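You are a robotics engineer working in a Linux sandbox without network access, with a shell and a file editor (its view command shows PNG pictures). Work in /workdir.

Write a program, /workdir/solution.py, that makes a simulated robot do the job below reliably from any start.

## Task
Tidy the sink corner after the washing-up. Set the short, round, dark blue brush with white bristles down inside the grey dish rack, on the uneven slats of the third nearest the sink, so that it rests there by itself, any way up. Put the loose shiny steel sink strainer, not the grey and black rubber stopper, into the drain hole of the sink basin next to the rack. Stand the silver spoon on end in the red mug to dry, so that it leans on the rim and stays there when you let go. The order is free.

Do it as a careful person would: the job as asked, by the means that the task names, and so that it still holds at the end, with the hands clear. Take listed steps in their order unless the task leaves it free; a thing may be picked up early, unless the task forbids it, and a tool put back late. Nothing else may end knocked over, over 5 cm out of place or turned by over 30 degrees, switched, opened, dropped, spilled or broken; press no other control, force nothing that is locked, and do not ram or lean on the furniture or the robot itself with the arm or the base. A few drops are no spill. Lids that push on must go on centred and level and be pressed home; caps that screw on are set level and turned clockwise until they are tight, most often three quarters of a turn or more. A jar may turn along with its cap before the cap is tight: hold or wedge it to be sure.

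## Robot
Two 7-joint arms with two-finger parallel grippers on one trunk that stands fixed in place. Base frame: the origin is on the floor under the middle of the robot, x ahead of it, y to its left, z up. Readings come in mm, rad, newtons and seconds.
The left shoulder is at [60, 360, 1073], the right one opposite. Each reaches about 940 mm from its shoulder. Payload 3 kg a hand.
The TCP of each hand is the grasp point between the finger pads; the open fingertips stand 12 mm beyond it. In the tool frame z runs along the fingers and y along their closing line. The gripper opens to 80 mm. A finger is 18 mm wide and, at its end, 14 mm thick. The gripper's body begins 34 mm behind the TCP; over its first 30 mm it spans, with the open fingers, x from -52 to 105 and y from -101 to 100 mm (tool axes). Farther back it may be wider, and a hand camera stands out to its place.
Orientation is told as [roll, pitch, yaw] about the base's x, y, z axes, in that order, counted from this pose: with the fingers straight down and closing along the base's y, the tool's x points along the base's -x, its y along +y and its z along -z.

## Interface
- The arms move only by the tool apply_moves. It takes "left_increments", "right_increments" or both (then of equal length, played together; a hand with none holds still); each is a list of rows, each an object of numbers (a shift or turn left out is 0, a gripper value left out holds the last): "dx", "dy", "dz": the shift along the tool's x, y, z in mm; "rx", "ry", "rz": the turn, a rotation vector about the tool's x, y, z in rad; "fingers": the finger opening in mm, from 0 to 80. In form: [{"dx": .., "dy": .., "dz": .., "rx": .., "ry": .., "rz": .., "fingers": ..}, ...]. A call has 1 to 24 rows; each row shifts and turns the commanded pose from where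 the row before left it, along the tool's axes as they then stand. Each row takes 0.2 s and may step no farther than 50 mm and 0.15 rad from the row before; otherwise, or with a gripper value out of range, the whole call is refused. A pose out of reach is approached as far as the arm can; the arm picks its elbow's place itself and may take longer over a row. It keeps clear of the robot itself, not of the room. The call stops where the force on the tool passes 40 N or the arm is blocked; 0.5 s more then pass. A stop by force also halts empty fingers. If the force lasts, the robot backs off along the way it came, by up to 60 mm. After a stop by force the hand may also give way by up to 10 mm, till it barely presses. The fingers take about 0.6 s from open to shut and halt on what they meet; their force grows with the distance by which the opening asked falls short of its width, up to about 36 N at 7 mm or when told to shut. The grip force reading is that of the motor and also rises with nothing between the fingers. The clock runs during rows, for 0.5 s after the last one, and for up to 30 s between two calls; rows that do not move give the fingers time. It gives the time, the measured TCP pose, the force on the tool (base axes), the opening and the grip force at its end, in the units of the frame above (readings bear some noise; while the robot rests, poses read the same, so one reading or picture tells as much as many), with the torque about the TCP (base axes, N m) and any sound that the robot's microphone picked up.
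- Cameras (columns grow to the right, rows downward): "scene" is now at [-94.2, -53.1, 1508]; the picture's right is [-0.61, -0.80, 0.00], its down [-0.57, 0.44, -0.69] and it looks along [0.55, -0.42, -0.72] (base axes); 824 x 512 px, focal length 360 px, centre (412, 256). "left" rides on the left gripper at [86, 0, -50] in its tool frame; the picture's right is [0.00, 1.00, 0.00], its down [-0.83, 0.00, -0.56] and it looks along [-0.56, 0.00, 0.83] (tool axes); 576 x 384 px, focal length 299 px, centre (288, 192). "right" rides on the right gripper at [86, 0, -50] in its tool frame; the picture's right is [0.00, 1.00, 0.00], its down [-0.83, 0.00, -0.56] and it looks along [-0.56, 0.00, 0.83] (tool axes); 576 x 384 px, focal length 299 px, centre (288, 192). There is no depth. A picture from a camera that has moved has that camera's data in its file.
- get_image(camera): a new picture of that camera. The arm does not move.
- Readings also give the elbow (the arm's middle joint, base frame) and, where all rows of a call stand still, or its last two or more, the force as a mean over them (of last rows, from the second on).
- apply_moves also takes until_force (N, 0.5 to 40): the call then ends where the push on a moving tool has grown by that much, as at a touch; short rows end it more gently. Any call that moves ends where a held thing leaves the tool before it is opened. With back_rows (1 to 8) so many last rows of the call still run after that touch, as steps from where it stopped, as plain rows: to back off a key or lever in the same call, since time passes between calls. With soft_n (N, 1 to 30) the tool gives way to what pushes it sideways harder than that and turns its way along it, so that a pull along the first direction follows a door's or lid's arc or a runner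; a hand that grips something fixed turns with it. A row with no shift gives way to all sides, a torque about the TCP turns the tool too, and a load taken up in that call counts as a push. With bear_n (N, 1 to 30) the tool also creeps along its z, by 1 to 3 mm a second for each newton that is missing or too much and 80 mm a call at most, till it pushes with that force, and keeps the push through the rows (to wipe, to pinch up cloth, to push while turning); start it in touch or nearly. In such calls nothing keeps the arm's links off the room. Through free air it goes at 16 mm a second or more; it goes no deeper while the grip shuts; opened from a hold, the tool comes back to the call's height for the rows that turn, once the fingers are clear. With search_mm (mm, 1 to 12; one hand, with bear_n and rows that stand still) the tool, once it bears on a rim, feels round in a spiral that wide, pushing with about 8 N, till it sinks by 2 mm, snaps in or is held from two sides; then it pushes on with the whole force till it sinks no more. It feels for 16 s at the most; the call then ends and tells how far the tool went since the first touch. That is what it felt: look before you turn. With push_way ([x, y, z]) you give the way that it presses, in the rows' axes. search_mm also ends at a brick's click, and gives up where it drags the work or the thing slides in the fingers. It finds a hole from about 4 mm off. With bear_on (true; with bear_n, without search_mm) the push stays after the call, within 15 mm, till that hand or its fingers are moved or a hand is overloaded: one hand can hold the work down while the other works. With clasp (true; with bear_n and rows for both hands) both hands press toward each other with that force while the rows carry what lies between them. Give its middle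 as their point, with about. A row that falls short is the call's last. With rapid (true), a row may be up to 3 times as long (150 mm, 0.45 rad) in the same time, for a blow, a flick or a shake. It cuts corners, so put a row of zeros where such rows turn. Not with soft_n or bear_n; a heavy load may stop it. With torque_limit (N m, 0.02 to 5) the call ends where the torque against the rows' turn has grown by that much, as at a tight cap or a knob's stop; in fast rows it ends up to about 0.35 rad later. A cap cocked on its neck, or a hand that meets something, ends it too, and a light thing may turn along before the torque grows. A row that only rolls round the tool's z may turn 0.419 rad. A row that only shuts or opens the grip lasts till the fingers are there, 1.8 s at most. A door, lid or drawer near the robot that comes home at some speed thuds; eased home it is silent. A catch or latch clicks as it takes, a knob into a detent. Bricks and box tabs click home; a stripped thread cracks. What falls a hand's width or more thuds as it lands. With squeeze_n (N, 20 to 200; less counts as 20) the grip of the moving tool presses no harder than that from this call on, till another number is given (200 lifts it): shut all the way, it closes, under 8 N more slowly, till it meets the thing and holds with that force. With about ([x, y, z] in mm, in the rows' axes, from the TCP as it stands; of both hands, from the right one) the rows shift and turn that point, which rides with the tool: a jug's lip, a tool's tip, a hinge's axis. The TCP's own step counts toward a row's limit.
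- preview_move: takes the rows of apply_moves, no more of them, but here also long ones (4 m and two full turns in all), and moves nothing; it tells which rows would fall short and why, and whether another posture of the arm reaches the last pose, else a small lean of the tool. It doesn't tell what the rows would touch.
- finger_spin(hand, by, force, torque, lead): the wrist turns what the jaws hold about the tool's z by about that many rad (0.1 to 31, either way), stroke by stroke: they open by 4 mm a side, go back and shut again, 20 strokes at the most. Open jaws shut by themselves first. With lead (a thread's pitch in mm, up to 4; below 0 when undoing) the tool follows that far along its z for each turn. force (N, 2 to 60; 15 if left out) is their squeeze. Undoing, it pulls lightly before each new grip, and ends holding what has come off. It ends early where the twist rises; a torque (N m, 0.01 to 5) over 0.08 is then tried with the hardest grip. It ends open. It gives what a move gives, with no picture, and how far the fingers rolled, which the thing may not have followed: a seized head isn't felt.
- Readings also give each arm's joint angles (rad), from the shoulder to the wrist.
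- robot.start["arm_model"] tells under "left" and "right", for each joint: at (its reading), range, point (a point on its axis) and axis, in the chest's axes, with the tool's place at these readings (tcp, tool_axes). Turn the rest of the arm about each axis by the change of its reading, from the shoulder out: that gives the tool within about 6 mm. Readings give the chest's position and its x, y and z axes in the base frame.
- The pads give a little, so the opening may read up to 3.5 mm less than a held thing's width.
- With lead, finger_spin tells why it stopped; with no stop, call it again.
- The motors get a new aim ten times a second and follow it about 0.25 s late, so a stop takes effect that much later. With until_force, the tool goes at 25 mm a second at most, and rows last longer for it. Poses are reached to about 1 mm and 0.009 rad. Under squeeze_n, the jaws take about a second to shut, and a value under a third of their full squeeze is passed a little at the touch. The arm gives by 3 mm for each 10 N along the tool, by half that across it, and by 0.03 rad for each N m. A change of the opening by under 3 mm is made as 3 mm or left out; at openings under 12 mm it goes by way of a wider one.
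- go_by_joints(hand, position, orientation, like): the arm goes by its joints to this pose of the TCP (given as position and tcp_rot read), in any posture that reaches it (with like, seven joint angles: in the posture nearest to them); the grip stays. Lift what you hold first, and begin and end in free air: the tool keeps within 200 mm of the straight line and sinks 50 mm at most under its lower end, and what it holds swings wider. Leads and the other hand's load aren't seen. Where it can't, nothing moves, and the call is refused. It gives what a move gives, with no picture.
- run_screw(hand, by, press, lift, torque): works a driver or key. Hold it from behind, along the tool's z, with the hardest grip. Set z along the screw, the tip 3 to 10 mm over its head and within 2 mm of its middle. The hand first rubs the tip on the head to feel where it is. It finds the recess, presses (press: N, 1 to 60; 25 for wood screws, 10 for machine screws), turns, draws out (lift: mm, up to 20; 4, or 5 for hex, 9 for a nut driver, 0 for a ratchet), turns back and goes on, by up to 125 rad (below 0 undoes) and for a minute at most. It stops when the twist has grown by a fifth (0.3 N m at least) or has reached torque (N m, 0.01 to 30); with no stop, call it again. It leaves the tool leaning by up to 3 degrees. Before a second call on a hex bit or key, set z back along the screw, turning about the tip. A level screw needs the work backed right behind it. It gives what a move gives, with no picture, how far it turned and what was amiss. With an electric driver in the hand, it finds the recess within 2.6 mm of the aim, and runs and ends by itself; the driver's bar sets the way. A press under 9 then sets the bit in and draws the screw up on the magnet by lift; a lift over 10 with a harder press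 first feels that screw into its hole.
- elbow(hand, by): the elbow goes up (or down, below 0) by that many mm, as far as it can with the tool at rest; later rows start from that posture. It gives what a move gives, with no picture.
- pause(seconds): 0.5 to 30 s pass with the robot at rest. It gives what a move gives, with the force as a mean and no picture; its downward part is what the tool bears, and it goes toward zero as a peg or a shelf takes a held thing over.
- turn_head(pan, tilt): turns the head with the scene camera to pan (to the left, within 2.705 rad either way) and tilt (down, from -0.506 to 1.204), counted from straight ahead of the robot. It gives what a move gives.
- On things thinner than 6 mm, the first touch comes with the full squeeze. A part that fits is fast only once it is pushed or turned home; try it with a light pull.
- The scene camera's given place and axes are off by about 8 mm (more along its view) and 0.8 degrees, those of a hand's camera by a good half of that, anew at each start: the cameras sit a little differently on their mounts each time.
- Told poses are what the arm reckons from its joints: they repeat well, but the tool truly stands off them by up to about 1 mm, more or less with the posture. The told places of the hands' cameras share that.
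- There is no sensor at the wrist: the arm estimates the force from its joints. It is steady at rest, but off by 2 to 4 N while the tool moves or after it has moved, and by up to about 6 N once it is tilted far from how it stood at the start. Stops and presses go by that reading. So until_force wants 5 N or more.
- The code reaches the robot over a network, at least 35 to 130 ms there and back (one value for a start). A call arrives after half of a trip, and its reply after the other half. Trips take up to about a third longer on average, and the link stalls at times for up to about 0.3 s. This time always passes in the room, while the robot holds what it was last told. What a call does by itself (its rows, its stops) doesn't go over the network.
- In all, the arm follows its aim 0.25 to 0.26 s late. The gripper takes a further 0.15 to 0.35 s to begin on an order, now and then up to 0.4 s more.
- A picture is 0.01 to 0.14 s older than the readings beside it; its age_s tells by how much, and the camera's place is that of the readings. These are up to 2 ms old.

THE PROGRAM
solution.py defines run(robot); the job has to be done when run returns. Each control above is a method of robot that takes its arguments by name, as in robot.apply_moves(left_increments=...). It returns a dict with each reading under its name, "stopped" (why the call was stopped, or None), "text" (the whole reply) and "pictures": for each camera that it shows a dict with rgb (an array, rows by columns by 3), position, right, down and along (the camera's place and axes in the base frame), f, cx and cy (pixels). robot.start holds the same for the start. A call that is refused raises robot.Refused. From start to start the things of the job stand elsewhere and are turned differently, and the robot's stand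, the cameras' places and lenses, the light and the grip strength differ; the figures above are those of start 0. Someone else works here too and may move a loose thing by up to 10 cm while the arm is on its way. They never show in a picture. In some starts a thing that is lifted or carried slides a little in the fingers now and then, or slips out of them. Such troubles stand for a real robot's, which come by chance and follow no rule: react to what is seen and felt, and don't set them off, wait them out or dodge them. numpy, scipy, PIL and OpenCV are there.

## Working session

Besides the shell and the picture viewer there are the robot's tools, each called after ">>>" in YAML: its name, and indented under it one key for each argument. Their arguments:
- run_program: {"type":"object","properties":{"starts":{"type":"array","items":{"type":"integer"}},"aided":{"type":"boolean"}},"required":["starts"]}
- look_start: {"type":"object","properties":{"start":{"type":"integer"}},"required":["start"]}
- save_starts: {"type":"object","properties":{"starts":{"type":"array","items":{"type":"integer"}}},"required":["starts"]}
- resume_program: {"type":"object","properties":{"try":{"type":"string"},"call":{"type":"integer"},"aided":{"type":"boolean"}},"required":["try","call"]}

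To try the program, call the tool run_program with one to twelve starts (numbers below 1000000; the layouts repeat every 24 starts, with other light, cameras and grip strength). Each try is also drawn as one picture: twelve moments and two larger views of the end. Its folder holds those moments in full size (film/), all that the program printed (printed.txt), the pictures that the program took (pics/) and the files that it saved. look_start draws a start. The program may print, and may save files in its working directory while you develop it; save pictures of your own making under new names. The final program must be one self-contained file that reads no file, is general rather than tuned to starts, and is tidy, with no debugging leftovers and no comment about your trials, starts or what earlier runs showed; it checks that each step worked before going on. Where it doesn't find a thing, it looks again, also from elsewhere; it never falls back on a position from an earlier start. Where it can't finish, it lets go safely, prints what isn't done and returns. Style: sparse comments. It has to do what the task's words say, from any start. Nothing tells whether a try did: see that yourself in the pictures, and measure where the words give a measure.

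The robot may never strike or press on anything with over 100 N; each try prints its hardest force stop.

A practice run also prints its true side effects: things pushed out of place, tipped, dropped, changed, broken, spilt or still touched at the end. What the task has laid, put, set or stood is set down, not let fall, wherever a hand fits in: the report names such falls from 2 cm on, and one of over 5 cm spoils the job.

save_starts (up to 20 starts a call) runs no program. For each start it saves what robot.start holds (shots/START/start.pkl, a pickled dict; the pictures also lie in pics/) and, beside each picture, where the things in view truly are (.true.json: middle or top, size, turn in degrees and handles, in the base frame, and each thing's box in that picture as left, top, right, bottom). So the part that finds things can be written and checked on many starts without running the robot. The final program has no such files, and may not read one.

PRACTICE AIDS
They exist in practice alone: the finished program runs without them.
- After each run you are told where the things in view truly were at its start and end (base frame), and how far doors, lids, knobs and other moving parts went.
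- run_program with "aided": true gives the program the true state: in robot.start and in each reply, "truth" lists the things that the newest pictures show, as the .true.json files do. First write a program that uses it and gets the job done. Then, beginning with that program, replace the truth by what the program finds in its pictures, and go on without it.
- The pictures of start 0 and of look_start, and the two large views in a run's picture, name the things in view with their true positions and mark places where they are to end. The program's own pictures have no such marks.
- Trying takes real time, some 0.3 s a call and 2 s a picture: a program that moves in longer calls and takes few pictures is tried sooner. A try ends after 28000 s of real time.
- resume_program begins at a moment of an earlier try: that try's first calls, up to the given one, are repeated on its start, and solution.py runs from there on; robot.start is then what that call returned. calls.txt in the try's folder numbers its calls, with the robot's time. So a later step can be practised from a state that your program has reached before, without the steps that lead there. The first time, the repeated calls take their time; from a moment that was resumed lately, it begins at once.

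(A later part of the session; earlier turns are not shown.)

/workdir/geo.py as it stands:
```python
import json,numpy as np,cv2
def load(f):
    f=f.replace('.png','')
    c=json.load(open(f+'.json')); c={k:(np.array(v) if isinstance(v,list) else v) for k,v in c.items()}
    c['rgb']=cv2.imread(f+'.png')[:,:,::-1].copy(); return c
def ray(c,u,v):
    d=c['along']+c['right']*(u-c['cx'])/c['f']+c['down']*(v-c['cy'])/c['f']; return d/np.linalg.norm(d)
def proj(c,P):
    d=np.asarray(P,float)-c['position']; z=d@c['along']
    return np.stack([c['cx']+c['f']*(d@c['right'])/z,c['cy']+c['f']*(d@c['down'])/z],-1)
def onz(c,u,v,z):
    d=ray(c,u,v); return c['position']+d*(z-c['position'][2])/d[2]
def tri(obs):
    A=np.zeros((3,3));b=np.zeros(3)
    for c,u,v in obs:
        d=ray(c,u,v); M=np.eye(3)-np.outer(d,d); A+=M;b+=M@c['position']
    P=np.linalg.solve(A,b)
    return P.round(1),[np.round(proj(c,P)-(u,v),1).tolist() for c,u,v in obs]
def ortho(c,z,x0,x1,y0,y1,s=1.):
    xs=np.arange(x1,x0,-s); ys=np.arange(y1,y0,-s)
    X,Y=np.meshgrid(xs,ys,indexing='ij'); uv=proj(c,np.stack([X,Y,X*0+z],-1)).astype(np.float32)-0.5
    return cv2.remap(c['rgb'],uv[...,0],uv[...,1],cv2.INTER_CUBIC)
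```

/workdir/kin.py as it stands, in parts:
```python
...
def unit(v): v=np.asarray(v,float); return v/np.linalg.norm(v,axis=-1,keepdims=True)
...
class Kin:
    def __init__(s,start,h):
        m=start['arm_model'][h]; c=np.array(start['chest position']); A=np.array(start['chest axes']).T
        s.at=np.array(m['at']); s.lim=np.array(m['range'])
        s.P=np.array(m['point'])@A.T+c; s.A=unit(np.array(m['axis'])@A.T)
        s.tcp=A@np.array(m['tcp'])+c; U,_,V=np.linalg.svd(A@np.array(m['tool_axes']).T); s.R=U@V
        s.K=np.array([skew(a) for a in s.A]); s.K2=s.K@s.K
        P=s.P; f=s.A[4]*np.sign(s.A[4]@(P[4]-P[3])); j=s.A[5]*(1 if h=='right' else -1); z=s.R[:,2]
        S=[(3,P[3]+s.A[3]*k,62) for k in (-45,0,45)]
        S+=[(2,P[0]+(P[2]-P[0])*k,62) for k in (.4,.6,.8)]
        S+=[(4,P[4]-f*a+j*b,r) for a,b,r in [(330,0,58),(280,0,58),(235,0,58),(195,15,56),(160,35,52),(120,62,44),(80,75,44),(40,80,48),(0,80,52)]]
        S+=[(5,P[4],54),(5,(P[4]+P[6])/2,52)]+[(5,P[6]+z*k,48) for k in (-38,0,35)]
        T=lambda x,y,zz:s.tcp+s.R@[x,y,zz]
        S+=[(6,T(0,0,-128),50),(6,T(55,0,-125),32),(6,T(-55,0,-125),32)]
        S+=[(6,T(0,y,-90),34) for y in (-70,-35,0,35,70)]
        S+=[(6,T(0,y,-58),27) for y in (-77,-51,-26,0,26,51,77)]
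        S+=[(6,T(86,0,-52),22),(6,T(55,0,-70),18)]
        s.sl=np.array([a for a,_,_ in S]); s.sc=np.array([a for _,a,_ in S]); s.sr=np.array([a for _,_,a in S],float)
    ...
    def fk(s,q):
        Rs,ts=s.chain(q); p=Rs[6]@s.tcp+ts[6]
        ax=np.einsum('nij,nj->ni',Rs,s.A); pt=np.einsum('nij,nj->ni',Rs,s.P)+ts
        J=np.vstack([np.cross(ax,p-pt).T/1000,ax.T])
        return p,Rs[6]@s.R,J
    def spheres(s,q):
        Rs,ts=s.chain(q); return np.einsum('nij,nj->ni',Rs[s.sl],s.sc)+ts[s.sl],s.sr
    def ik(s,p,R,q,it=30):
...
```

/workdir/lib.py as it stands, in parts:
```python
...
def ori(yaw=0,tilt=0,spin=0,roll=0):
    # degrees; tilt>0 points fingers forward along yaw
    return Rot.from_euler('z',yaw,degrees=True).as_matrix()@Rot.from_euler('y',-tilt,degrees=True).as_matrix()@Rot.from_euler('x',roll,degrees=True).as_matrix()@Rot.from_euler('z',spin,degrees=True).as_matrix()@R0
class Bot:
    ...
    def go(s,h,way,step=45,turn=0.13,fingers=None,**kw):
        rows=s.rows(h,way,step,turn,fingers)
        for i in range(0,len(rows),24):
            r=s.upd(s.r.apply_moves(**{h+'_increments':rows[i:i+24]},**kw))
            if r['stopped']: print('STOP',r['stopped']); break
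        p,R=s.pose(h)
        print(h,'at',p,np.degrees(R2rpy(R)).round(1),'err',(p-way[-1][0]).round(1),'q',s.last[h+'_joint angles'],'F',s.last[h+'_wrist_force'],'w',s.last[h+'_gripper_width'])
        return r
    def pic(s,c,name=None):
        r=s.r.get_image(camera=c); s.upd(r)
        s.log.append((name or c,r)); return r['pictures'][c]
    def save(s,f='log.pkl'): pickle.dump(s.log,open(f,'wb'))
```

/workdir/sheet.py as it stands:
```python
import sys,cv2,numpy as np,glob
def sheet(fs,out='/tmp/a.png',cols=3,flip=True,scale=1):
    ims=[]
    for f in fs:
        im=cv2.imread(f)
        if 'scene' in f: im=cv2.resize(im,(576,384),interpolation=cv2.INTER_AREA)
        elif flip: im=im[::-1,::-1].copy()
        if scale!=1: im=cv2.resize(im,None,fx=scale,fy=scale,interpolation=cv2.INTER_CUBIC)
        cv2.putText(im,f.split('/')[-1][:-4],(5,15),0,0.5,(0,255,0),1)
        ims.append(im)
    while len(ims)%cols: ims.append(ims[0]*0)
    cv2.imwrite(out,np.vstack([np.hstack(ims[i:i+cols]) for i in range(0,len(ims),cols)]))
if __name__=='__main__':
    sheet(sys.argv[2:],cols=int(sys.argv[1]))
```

View /tmp/a.png

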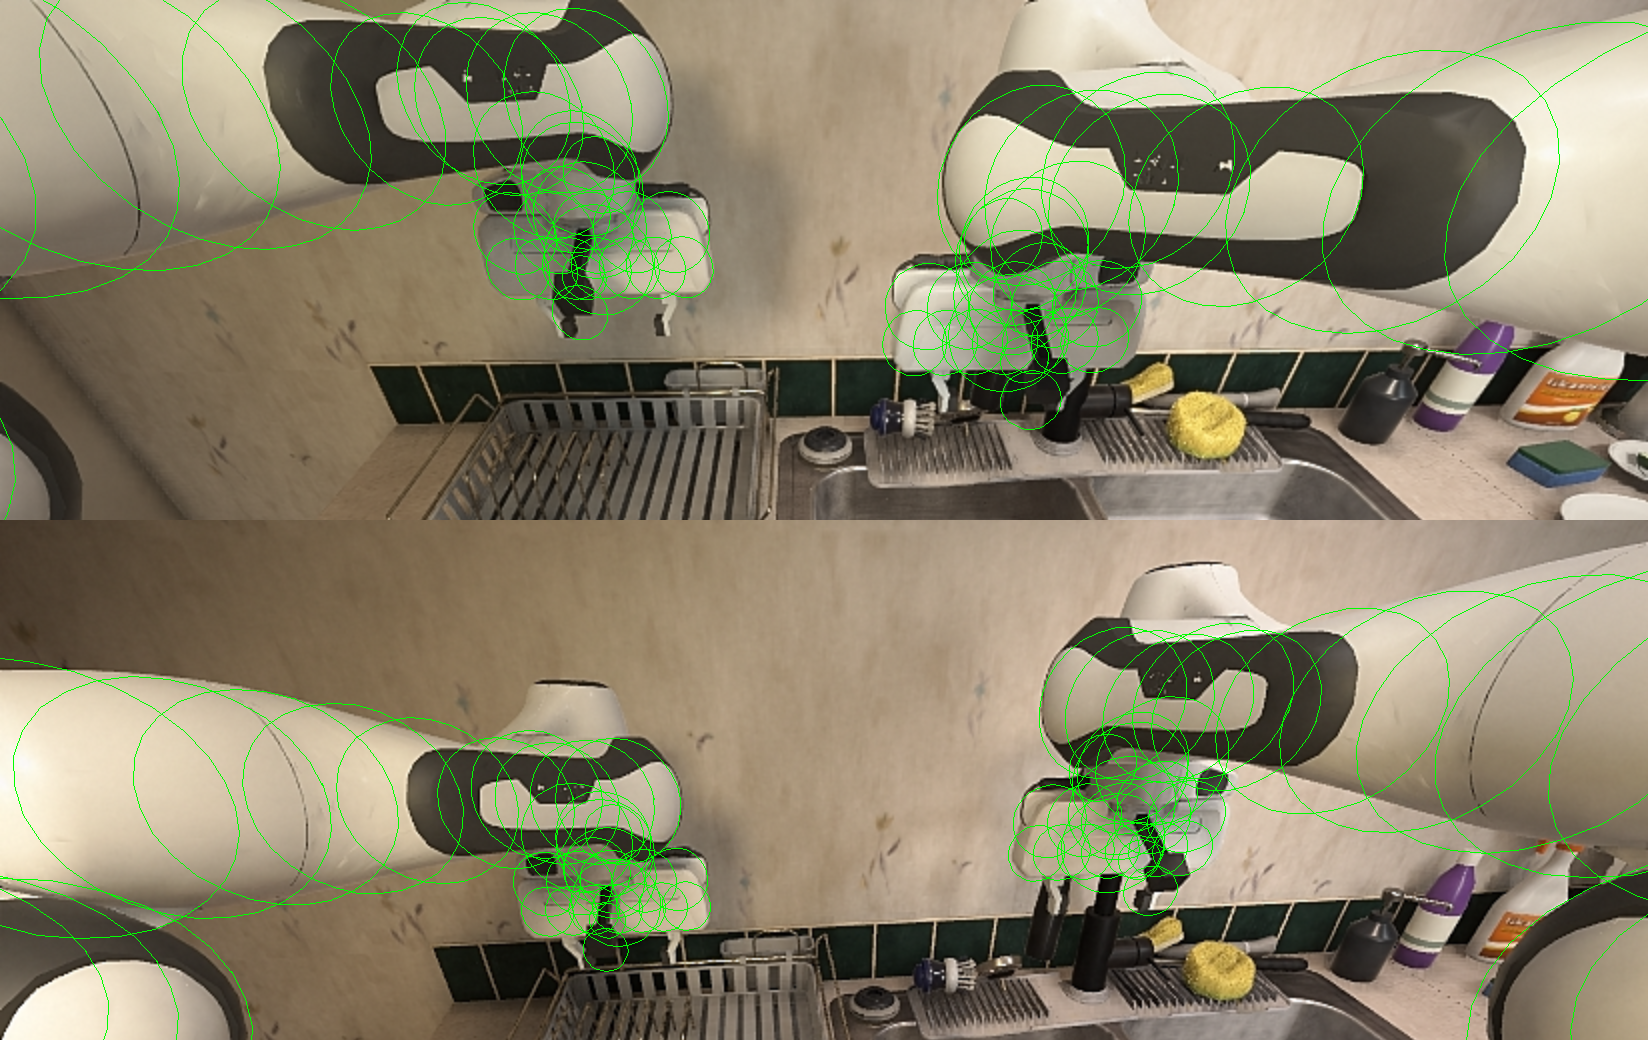

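```bash
cd /workdir; python3 - <<'E'
from geo import *
def grid(im,x1,y1,s):
    im=im[:,:,::-1].copy()
    for x in range(-1000,1000,50):
        r=int((x1-x)/s)
        if 0<=r<im.shape[0]: cv2.line(im,(0,r),(im.shape[1],r),(0,160,0),1); cv2.putText(im,str(x),(0,r),0,.4,(0,255,255))
    for y in range(-1000,1000,50):
        r=int((y1-y)/s)
        if 0<=r<im.shape[1]: cv2.line(im,(r,0),(r,im.shape[0]),(0,160,0),1); cv2.putText(im,str(y),(r,10),0,.4,(0,255,255))
    return im
c=load('shots/8/pics/000_right'); D=(509,-549)
a=grid(ortho(c,912,D[0]-260,D[0]+380,D[1]-260,D[1]+340,.8),380,340,.8)
c=load('shots/0/pics/000_left'); D=(559,-549)
b=grid(ortho(c,1005,D[0]-260,D[0]+380,D[1]+180,D[1]+780,.8),380,780,.8)
cv2.imwrite('/tmp/a.png',np.hstack([b,a]))
E
```

```text
(no output)
```

View /tmp/a.png

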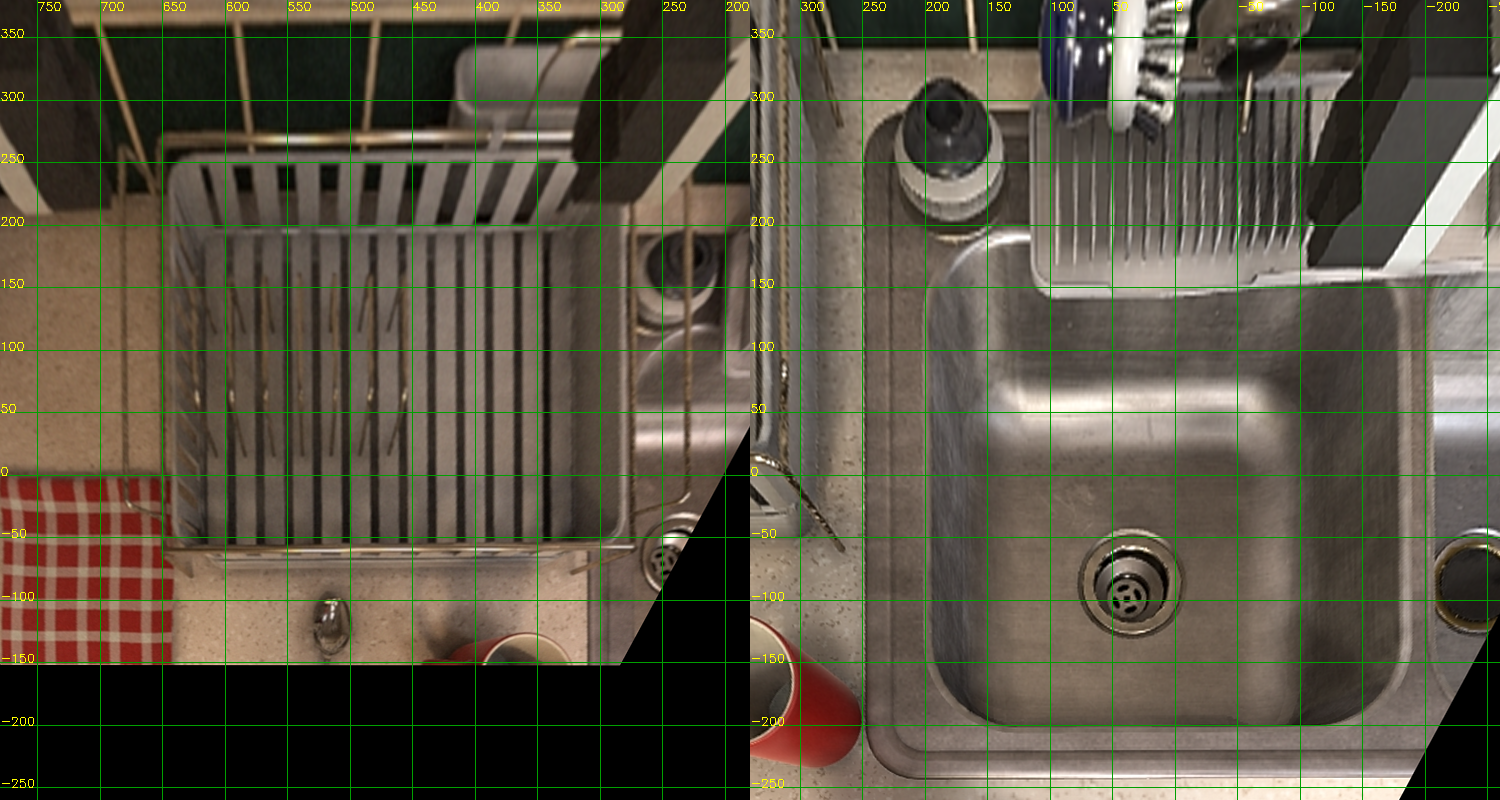

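```bash
cd /workdir; sed -i 's/for k in (-38,0,35)\]/for k in (-45,0,35)]/' kin.py; cat >> kin.py <<'E'
def box(P,lo,hi):
    d=np.abs(P-(np.array(lo)+hi)/2)-(np.array(hi)-lo)/2
    return np.linalg.norm(np.maximum(d,0),axis=-1)+np.minimum(d.max(-1),0)
def caps(P,A,B,r):
    d=B-A; t=np.clip(((P[:,None]-A)*d).sum(-1)/(d*d).sum(-1),0,1)
    return (np.linalg.norm(P[:,None]-A-t[...,None]*d,axis=-1)-r).min(1)
class Env:
    def __init__(s,D):
        s.D=np.array([D[0],D[1],0.])
        a=np.linspace(0,np.pi*1.04,9); u=unit([-1,1.02,0]); c=np.array([243,-188,1225])+u*112
        pts=[[243,-190,925],[243,-189,1070]]+[c-u*112*np.cos(t)+[0,0,112*np.sin(t)] for t in a]+[[72,-12,1112]]
        pts=np.array(pts,float); s.A=pts[:-1]; s.B=pts[1:]; s.r=np.array([25]+[15]*9+[19.])
    def parts(s,P):
        P=P-s.D
        basin=-box(P,[-195,-172,745],[145,190,1500]) 
        top=np.maximum(P[:,2]-915,np.minimum(basin,-(-1e3)))
        counter=np.maximum(top,-330-P[:,0])
        counter=np.where((basin>0)&(P[:,2]>915),np.hypot(basin,P[:,2]-915),counter)
        rack=np.maximum(box(P,[-65,265,900],[340,690,1020]),-box(P,[-40,295,941],[245,445,1500]))
        return dict(counter=counter,wall=340-P[:,0],tap=caps(P,s.A,s.B,s.r),rack=rack,handle=caps(P,np.array([[-15,240,1035.]]),np.array([[260,240,1035.]]),5),
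          mat=box(P,[145,-480,900],[320,115,930]),plug=box(P,[192,132,900],[275,215,950]))
    def sdf(s,P): return np.min(list(s.parts(P).values()),0)
def fingers(p,R,w):
    L=np.array([[0,sg*(w/2+7+max(0,-z-5)*.25),z] for sg in (-1,1) for z in (3,-12,-26)])
    return p+L@R.T,np.full(6,9.)
def clear(k,env,q,w=80,why=False):
    C,r=k.spheres(q); p,R,_=k.fk(q); F,fr=fingers(p,R,w); C=np.vstack([C,F]); r=np.r_[r,fr]
    if why: return {n:(round(float((v-r).min())),int((v-r).argmin())) for n,v in env.parts(C).items()}
    return (env.sdf(C)-r).min()
def track(k,env,q,way,w=80,step=25):
    p,R,_=k.fk(q); worst=1e9
    for P,Q in way:
        P=np.array(P,float); rv=Rot.from_matrix(R.T@Q).as_rotvec(); n=int(max(np.linalg.norm(P-p)/step,np.linalg.norm(rv)/.12))+1
        for t in np.arange(1,n+1)/n:
            q,ok=k.ik(p+(P-p)*t,R@Rot.from_rotvec(rv*t).as_matrix(),q,12)
            if not ok: return q,-999
            worst=min(worst,clear(k,env,q,w))
        p,R=P,Q
    return q,worst
E
cat > s1.py <<'E'
import pickle,itertools,time
from kin import *; from lib import *
d=pickle.load(open('shots/7/start.pkl','rb')); D=np.array([509,-349,0]); env=Env(D); k=Kin(d,'right')
q0=np.array(d['right_joint angles']); print(clear(k,env,q0,why=True))
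S=D+[262,-46,955]; a=unit([16,3,17]); cam=np.array([86,0,-50]); al=np.array([-.56,0,.83])
res=[]
for yaw,tilt,spin,dist in itertools.product(range(-100,1,20),(0,15,30,45),(-180,-135,-90,-45,0,45,90,135),(170,230)):
    R=ori(yaw,tilt,spin); v=unit(R@(al+[.2,0,.1])); p=S-v*dist-R@cam
    q,ok=k.ik(p,R,[0,.3,.2,1.6,0,1.5,np.clip(np.radians(yaw+spin),-3.5,2)])
    if ok:
        c=clear(k,env,q)
        if c>8: res.append((round(float(np.degrees(np.arccos(-v@a)))),yaw,tilt,spin,dist,round(c),(p-D).round(),q.round(2)))
res.sort(key=lambda r:r[0])
for r in res[:25]: print(r)
E
python3 s1.py
```

```text
{'counter': (220, 3), 'wall': (208, 22), 'tap': (16, 29), 'rack': (297, 40), 'handle': (264, 40), 'mat': (321, 37), 'plug': (328, 40)}
(29, -80, 15, -135, 170, 13, array([ 237.,   -5., 1055.]), array([ 0.1 ,  0.43, -0.03,  1.54, -0.27,  1.16, -2.35]))
(31, -80, 30, -135, 170, 21, array([ 233.,   19., 1040.]), array([ 0.21,  0.44, -0.05,  1.58, -0.55,  1.17, -2.13]))
(31, -80, 30, -135, 230, 8, array([ 245.,   36., 1096.]), array([ 0.22,  0.46, -0.02,  1.41, -0.53,  1.32, -2.18]))
(33, -80, 30, -90, 170, 10, array([ 228.,    3., 1049.]), array([ 0.08,  0.41,  0.08,  1.61, -0.61,  1.19, -2.91]))
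(38, -80, 45, -135, 170, 28, array([ 229.,   39., 1019.]), array([ 0.3 ,  0.5 , -0.06,  1.59, -0.81,  1.26, -1.93]))
(38, -80, 45, -135, 230, 18, array([ 239.,   70., 1070.]), array([ 0.33,  0.52, -0.03,  1.44, -0.78,  1.39, -1.99]))
(38, -60, 30, -135, 170, 9, array([ 212.,    5., 1040.]), array([ 0.12,  0.28, -0.  ,  1.85, -0.63,  0.89, -2.38]))
(38, -60, 30, -135, 230, 34, array([ 218.,   26., 1096.]), array([ 0.13,  0.26,  0.04,  1.74, -0.59,  1.03, -2.43]))
(43, -80, 45, -90, 170, 15, array([ 224.,   25., 1032.]), array([ 0.2 ,  0.46,  0.06,  1.61, -0.86,  1.28, -2.71]))
(45, -60, 30, -90, 230, 37, array([ 218.,   24., 1097.]), array([-0.  ,  0.26,  0.18,  1.74, -0.63,  1.04, -3.2 ]))
(47, -60, 30, -180, 170, 23, array([ 224.,   19., 1037.]), array([ 0.21,  0.33, -0.08,  1.8 , -0.6 ,  0.9 , -1.6 ]))
(47, -60, 30, -180, 230, 23, array([ 220.,   27., 1096.]), array([ 0.18,  0.26, -0.02,  1.74, -0.57,  1.02, -1.65]))
(48, -60, 45, -135, 170, 27, array([ 202.,   22., 1019.]), array([ 0.2 ,  0.29, -0.01,  1.93, -1.  ,  0.91, -2.04]))
(48, -60, 45, -135, 230, 43, array([ 201.,   55., 1070.]), array([ 0.21,  0.25,  0.05,  1.86, -0.94,  1.03, -2.1 ]))
(55, -60, 45, -180, 170, 38, array([ 215.,   36., 1014.]), array([ 0.28,  0.34, -0.07,  1.87, -0.97,  0.92, -1.26]))
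(55, -60, 45, -180, 230, 33, array([ 203.,   57., 1069.]), array([ 0.23,  0.25,  0.04,  1.86, -0.94,  1.03, -1.32]))
(56, -60, 45, -90, 170, 28, array([ 202.,    8., 1032.]), array([ 0.08,  0.27,  0.1 ,  1.93, -1.02,  0.93, -2.85]))
(56, -60, 45, -90, 230, 61, array([ 201.,   53., 1071.]), array([ 0.13,  0.25,  0.15,  1.86, -0.96,  1.04, -2.88]))
(58, -80, 45, -45, 170, 26, array([ 234.,   14., 1044.]), array([ 0.02,  0.49,  0.25,  1.57, -0.94,  1.34, -3.5 ]))
(58, -80, 45, -45, 230, 20, array([ 240.,   67., 1073.]), array([ 0.1 ,  0.54,  0.28,  1.42, -0.92,  1.46, -3.52]))
(63, -60, 30, 135, 170, 14, array([ 242.,   23., 1040.]), array([-0.17,  0.4 ,  0.37,  1.69, -0.77,  1.01, -0.75]))
(63, -60, 30, 135, 230, 35, array([ 222.,   28., 1096.]), array([-0.17,  0.29,  0.38,  1.72, -0.69,  1.08, -0.81]))
(64, -80, 45, 135, 230, 16, array([ 244.,   70., 1070.]), array([ 0.1 ,  0.55,  0.28,  1.4 , -0.92,  1.47, -0.37]))
(65, -80, 15, 45, 230, 12, array([ 257.,   -6., 1114.]), array([ 0.11,  0.48, -0.05,  1.31, -0.24,  1.33,  0.73]))
(68, -40, 45, -90, 230, 10, array([ 171.,   26., 1071.]), array([-0.03,  0.06,  0.17,  2.15, -1.08,  0.65, -3.07]))
```

```bash
cd /workdir; cat >> lib.py <<'E'
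from kin import *
def truth(r):
    return {t['name']+('' if 'centre' in t else '_top'):t for t in r['truth']}
def plan(k,env,q,P,Q,w=80,need=8,tries=400,seed=0):
    rng=np.random.default_rng(seed); P=np.array(P,float)
    p,R,_=k.fk(q); best=(-1e9,None)
    for i in range(tries):
        way=[]
        if i:
            rv=Rot.from_matrix(R.T@Q).as_rotvec()
            if rng.random()<.4: rv=rv*(1-2*np.pi/max(np.linalg.norm(rv),1e-3)) if np.linalg.norm(rv)>1.5 else rv
            sg=min(30+i*2,120)
            for t in sorted(rng.uniform(.1,.9,rng.integers(1,4))):
                way.append((p+(P-p)*t+rng.normal(0,sg,3)+[-sg*.4,0,sg*.3],R@Rot.from_rotvec(rv*t+rng.normal(0,.15,3)).as_matrix()))
        way.append((P,Q))
        _,c=track(k,env,q,way,w)
        if c>best[0]: best=(c,way)
        if c>=need: break
    return best
def safe(b,h,P,Q,need=8,**kw):
    c,way=plan(b.k[h],b.env,np.array(b.last[h+'_joint angles']),P,Q,b.last[h+'_gripper_width'],need)
    print('plan',round(c),len(way))
    if c<0: return None
    return b.go(h,way,**kw)
def setup(robot,D):
    b=Bot(robot); b.k={h:Kin(robot.start,h) for h in ('left','right')}; b.env=Env(D); b.D=np.array([D[0],D[1],0.]); return b
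E
cat > solution.py <<'E'
import sys,os
sys.path.insert(0,'/workdir')
from lib import *
def run(robot):
    T=truth(robot.start); b=setup(robot,T['basket drain hole_top']['top']); D=b.D
    b.go('left',[((350,400,1200),ori(0,0))])
    b.go('right',[(D+(-80,30,1230),ori(0,0))])
    safe(b,'right',D+(-60,40,950),ori(0,0)); b.pic('right')
    safe(b,'right',D+(-20,0,830),ori(0,0)); b.pic('right')
    safe(b,'right',D+(0,0,800),ori(0,-20)); b.pic('right')
    safe(b,'right',D+(-30,60,1000),ori(0,20)); 
    safe(b,'right',D+(200,10,1000),ori(-35,35)); b.pic('right')
    safe(b,'right',D+(202,15,1032),ori(-60,45,-90)); b.pic('right')
    safe(b,'right',D+(229,39,1019),ori(-80,45,-135)); b.pic('right')
    safe(b,'right',D+(233,19,1040),ori(-80,30,-135)); b.pic('right')
    b.pic('scene')
    safe(b,'right',D+(-100,200,1150),ori(0,0));
    S=np.array(T['spoon']['centre']); y=T['spoon']['yaw']
    b.go('left',[(S+(0,0,110),ori(y,0))]); b.pic('left')
    b.go('left',[(S+(0,0,70),ori(y+90,0))]); b.pic('left')
    b.go('left',[(S+(0,0,110),ori(y+90,30))]); b.pic('left')
    b.go('left',[((400,250,1200),ori(0,0)),(D+(60,480,1120),ori(-70,20))]); b.pic('left')
    b.go('left',[(D+(0,480,1150),ori(-90,60))]); b.pic('left')
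    b.save()
E
```

```text
(no output)
```

>>> run_program:
  starts: [7]
  aided: true

```text
start 7: the program ran to its end; ended at 52 s after 28 calls; force stops 0; side effects: none; picture: runs/004_start7/film.png
truly, at the start (base frame, mm): palm brush middle [767.0, -301.0, 958.0], turned -6.0 degrees; dish rack top [619.0, 14.0, 941.0], turned -90.0 degrees; basket strainer middle [771.0, -395.0, 951.0], turned -89.0 degrees; basket drain hole top [509.0, -349.0, 728.0], turned -90.0 degrees; spoon middle [286.0, 234.0, 919.0], turned -23.0 degrees; pull-down spray head middle [586.0, -369.0, 1147.0], slid to -0.0 (shut 0.0, open 75.0); tap spout middle [691.0, -471.0, 1252.0], turned to -45.1 degrees (shut -45.0, open 48.0); dish rack middle [639.0, 115.0, 979.0], turned -90.0 degrees; mug middle [310.0, 39.0, 957.0], turned -53.0 degrees; brush soap button middle [772.0, -254.0, 957.0], slid to -0.0 (shut 0.0, open 6.0); disposer stopper middle [742.0, -176.0, 930.0], turned -90.0 degrees; tap lever middle [699.0, -621.0, 990.0], turned to -0.0 degrees (shut 0.0, open 42.0); tap heat knob middle [752.0, -616.0, 991.0], turned to -0.0 degrees (shut 0.0, open 90.0); ribbed drip mat middle [731.0, -552.0, 923.0], turned -90.0 degrees
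truly, at the end (base frame, mm): palm brush middle [767.0, -301.0, 958.0], turned -6.0 degrees; dish rack top [619.0, 14.0, 941.0], turned -90.0 degrees; basket strainer middle [771.0, -395.0, 951.0], turned -89.0 degrees; basket drain hole top [509.0, -349.0, 728.0], turned -90.0 degrees; spoon middle [286.0, 234.0, 919.0], turned -23.0 degrees; dish rack middle [639.0, 115.0, 979.0], turned -90.0 degrees; pull-down spray head middle [586.0, -369.0, 1147.0], slid to -0.0 (shut 0.0, open 75.0); mug middle [310.0, 39.0, 957.0], turned -53.0 degrees; rack cutlery cup middle [812.0, -8.0, 969.0], turned -90.0 degrees; tea towel middle [431.0, 425.0, 913.0], its own corners [[305.0, 515.0, 911.0], [303.0, 509.0, 913.0], [313.0, 510.0, 914.0], [314.0, 513.0, 916.0]], 26% lying open; disposer stopper middle [742.0, -176.0, 930.0], turned -90.0 degrees; brush soap button middle [772.0, -254.0, 957.0], slid to -0.0 (shut 0.0, open 6.0); tap spout middle [691.0, -471.0, 1252.0], turned to -45.1 degrees (shut -45.0, open 48.0)
truly, parts that move: pull-down spray head slides from 0 (shut) to 75 (open) mm: -0 at the start, -0 to -0 on the way, -0 at the end; tap spout turns from -45 (shut) to 48 (open) degrees: -45.1 at the start, -45.1 to -45.1 on the way, -45.1 at the end; brush soap button slides from 0 (shut) to 6 (open) mm: -0 at the start, -0 to -0 on the way, -0 at the end; tap lever turns from 0 (shut) to 42 (open) degrees: -0 at the start, -0 to -0 on the way, -0 at the end; tap heat knob turns from 0 (shut) to 90 (open) degrees: -0 at the start, -0 to -0 on the way, -0 at the end; left sink cupboard door turns from 0 (shut) to 108 (open) degrees: 0 at the start, 0 to 0 on the way, 0 at the end
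. 0. 0.] err [ 1.2  0.4 -0.2] q [0.084, -0.581, 0.021, 2.225, 0.012, 1.497, 0.099] F [-0.8, -0.4, 1.0] w 79.9
plan 44 1
right at [ 448.5 -309.1  949.6] [0.  0.1 0. ] err [-0.5 -0.1 -0.4] q [0.086, -0.269, 0.047, 2.717, 0.019, 0.693, 0.115] F [1.4, 0.0, 2.6] w 79.9
plan 50 1
right at [ 488.9 -349.   831. ] [ 0.   0.  -0.1] err [-0.1  0.   1. ] q [0.03, 0.164, -0.003, 2.632, 0.002, 0.346, 0.026] F [0.8, -0.2, 1.1] w 79.9
plan 19 1
right at [ 509.  -348.4  800. ] [ 0.1 19.9 -0.1] err [0.  0.6 0. ] q [0.023, 0.387, 0.0, 2.306, 0.012, 0.796, 0.014] F [-0.9, 0.9, 0.7] w 79.9
plan 30 1
STOP stopped in row 2 (right hand): the arm was blocked; the commanded pose is now the measured one
right at [ 501.8 -344.8  812.8] [ 0.2 17.  -0.3] err [  22.8  -55.8 -187.2] q [0.026, 0.319, 0.003, 2.374, 0.017, 0.745, 0.021] F [0.3, -0.4, 0.3] w 79.9
plan -18 2
plan 18 3
STOP stopped in row 3 (right hand): the arm was blocked (hand on something outside); the commanded pose is now the measured one
right at [ 489.2 -348.3  815.9] [ 1.1 20.2  5.4] err [-221.8  -14.3 -216.1] q [0.019, 0.309, 0.009, 2.375, -0.009, 0.81, -0.054] F [0.9, 1.0, 0.7] w 79.9
plan 12 2
STOP stopped in row 2 (right hand): the arm was blocked (hand on something outside); the commanded pose is now the measured one
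right at [ 485.4 -348.8  817.2] [ 1.5 21.3  8. ] err [-252.6  -38.8 -201.8] q [0.017, 0.307, 0.012, 2.374, -0.023, 0.833, -0.086] F [0.6, 0.7, 1.0] w 79.9
plan 9 4
right at [ 742.7 -329.2 1039.1] [ 22.6  20.8 149. ] err [ 0.7  0.8 -0.9] q [-0.005, 0.459, 0.22, 1.564, -0.67, 1.229, -2.068] F [0.9, -2.5, 2.8] w 79.9
plan 14 1
right at [ 407.7 -150.3 1150.2] [0.4 0.  0.1] err [-1.3 -1.3  0.2] q [0.124, -0.52, 0.349, 2.349, 0.185, 1.286, 0.377] F [1.7, 0.5, 1.6] w 79.9
left at [ 285.9  234.4 1028.8] [  0.3   0.2 -23. ] err [-0.1  0.4 -0.2] q [0.532, -0.962, -0.023, 2.964, -0.024, 1.145, 0.127] F [1.7, 1.1, -0.5] w 79.9
left at [287.  234.3 987.8] [-0.2  0.3 67.4] err [ 1.   0.3 -1.2] q [0.176, -0.948, 0.394, 3.032, 0.374, 1.047, 1.398] F [0.6, 0.2, -0.1] w 79.9
left at [ 285.7  233.4 1029.3] [  0.1 -29.9  66.8] err [-0.3 -0.6  0.3] q [0.115, -1.04, 0.74, 2.913, 0.11, 1.204, 1.648] F [0.7, 1.1, 0.5] w 79.9
left at [ 568.   130.1 1120.5] [  0.2 -20.  -70.2] err [-1.  -0.9  0.5] q [0.585, -0.122, -0.215, 2.154, 0.3, 0.895, -1.021] F [0.3, 1.7, -1.1] w 79.9
left at [ 509.1  130.7 1150.8] [  0.7 -60.  -90.9] err [ 0.1 -0.3  0.8] q [0.684, -0.295, -0.456, 2.356, 1.072, 1.068, -1.915] F [1.1, 0.3, -2.9] w 79.9
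```

```bash
cd /workdir; ls runs/004_start7/pics/*.png runs/004_start7/film; cat runs/004_start7/calls.txt | tr '\n' ';'; python3 sheet.py 3 $(ls runs/004_start7/pics/*.png | grep -v 000_)
```

```text
runs/004_start7/pics/000_left.png
runs/004_start7/pics/000_right.png
runs/004_start7/pics/000_scene.png
runs/004_start7/pics/005_right.png
runs/004_start7/pics/007_right.png
runs/004_start7/pics/009_right.png
runs/004_start7/pics/011_right.png
runs/004_start7/pics/014_right.png
runs/004_start7/pics/017_right.png
runs/004_start7/pics/020_right.png
runs/004_start7/pics/021_scene.png
runs/004_start7/pics/025_left.png
runs/004_start7/pics/027_left.png
runs/004_start7/pics/030_left.png
runs/004_start7/pics/032_left.png
runs/004_start7/pics/035_left.png

runs/004_start7/film:
00_0s.png
01_6s.png
02_19s.png
03_19s.png
04_26s.png
05_33s.png
06_33s.png
07_40s.png
08_45s.png
09_45s.png
10_52s.png
11_52s.png
1 2.2 s apply_moves;2 4.2 s apply_moves;3 6.2 s apply_moves;4 6.4 s get_image;5 8.4 s apply_moves;6 8.5 s get_image;7 9.8 s apply_moves;8 9.9 s get_image;9 11.0 s apply_moves;10 18.9 s get_image;11 22.6 s apply_moves;12 22.7 s get_image;13 26.5 s apply_moves;14 26.6 s get_image;15 33.0 s apply_moves;16 33.1 s get_image;17 33.2 s get_image;18 38.1 s apply_moves;19 39.9 s apply_moves;20 40.0 s get_image;21 43.3 s apply_moves;22 43.4 s get_image;23 45.0 s apply_moves;24 45.2 s get_image;25 49.9 s apply_moves;26 50.0 s get_image;27 51.9 s apply_moves;28 52.0 s get_image;
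```

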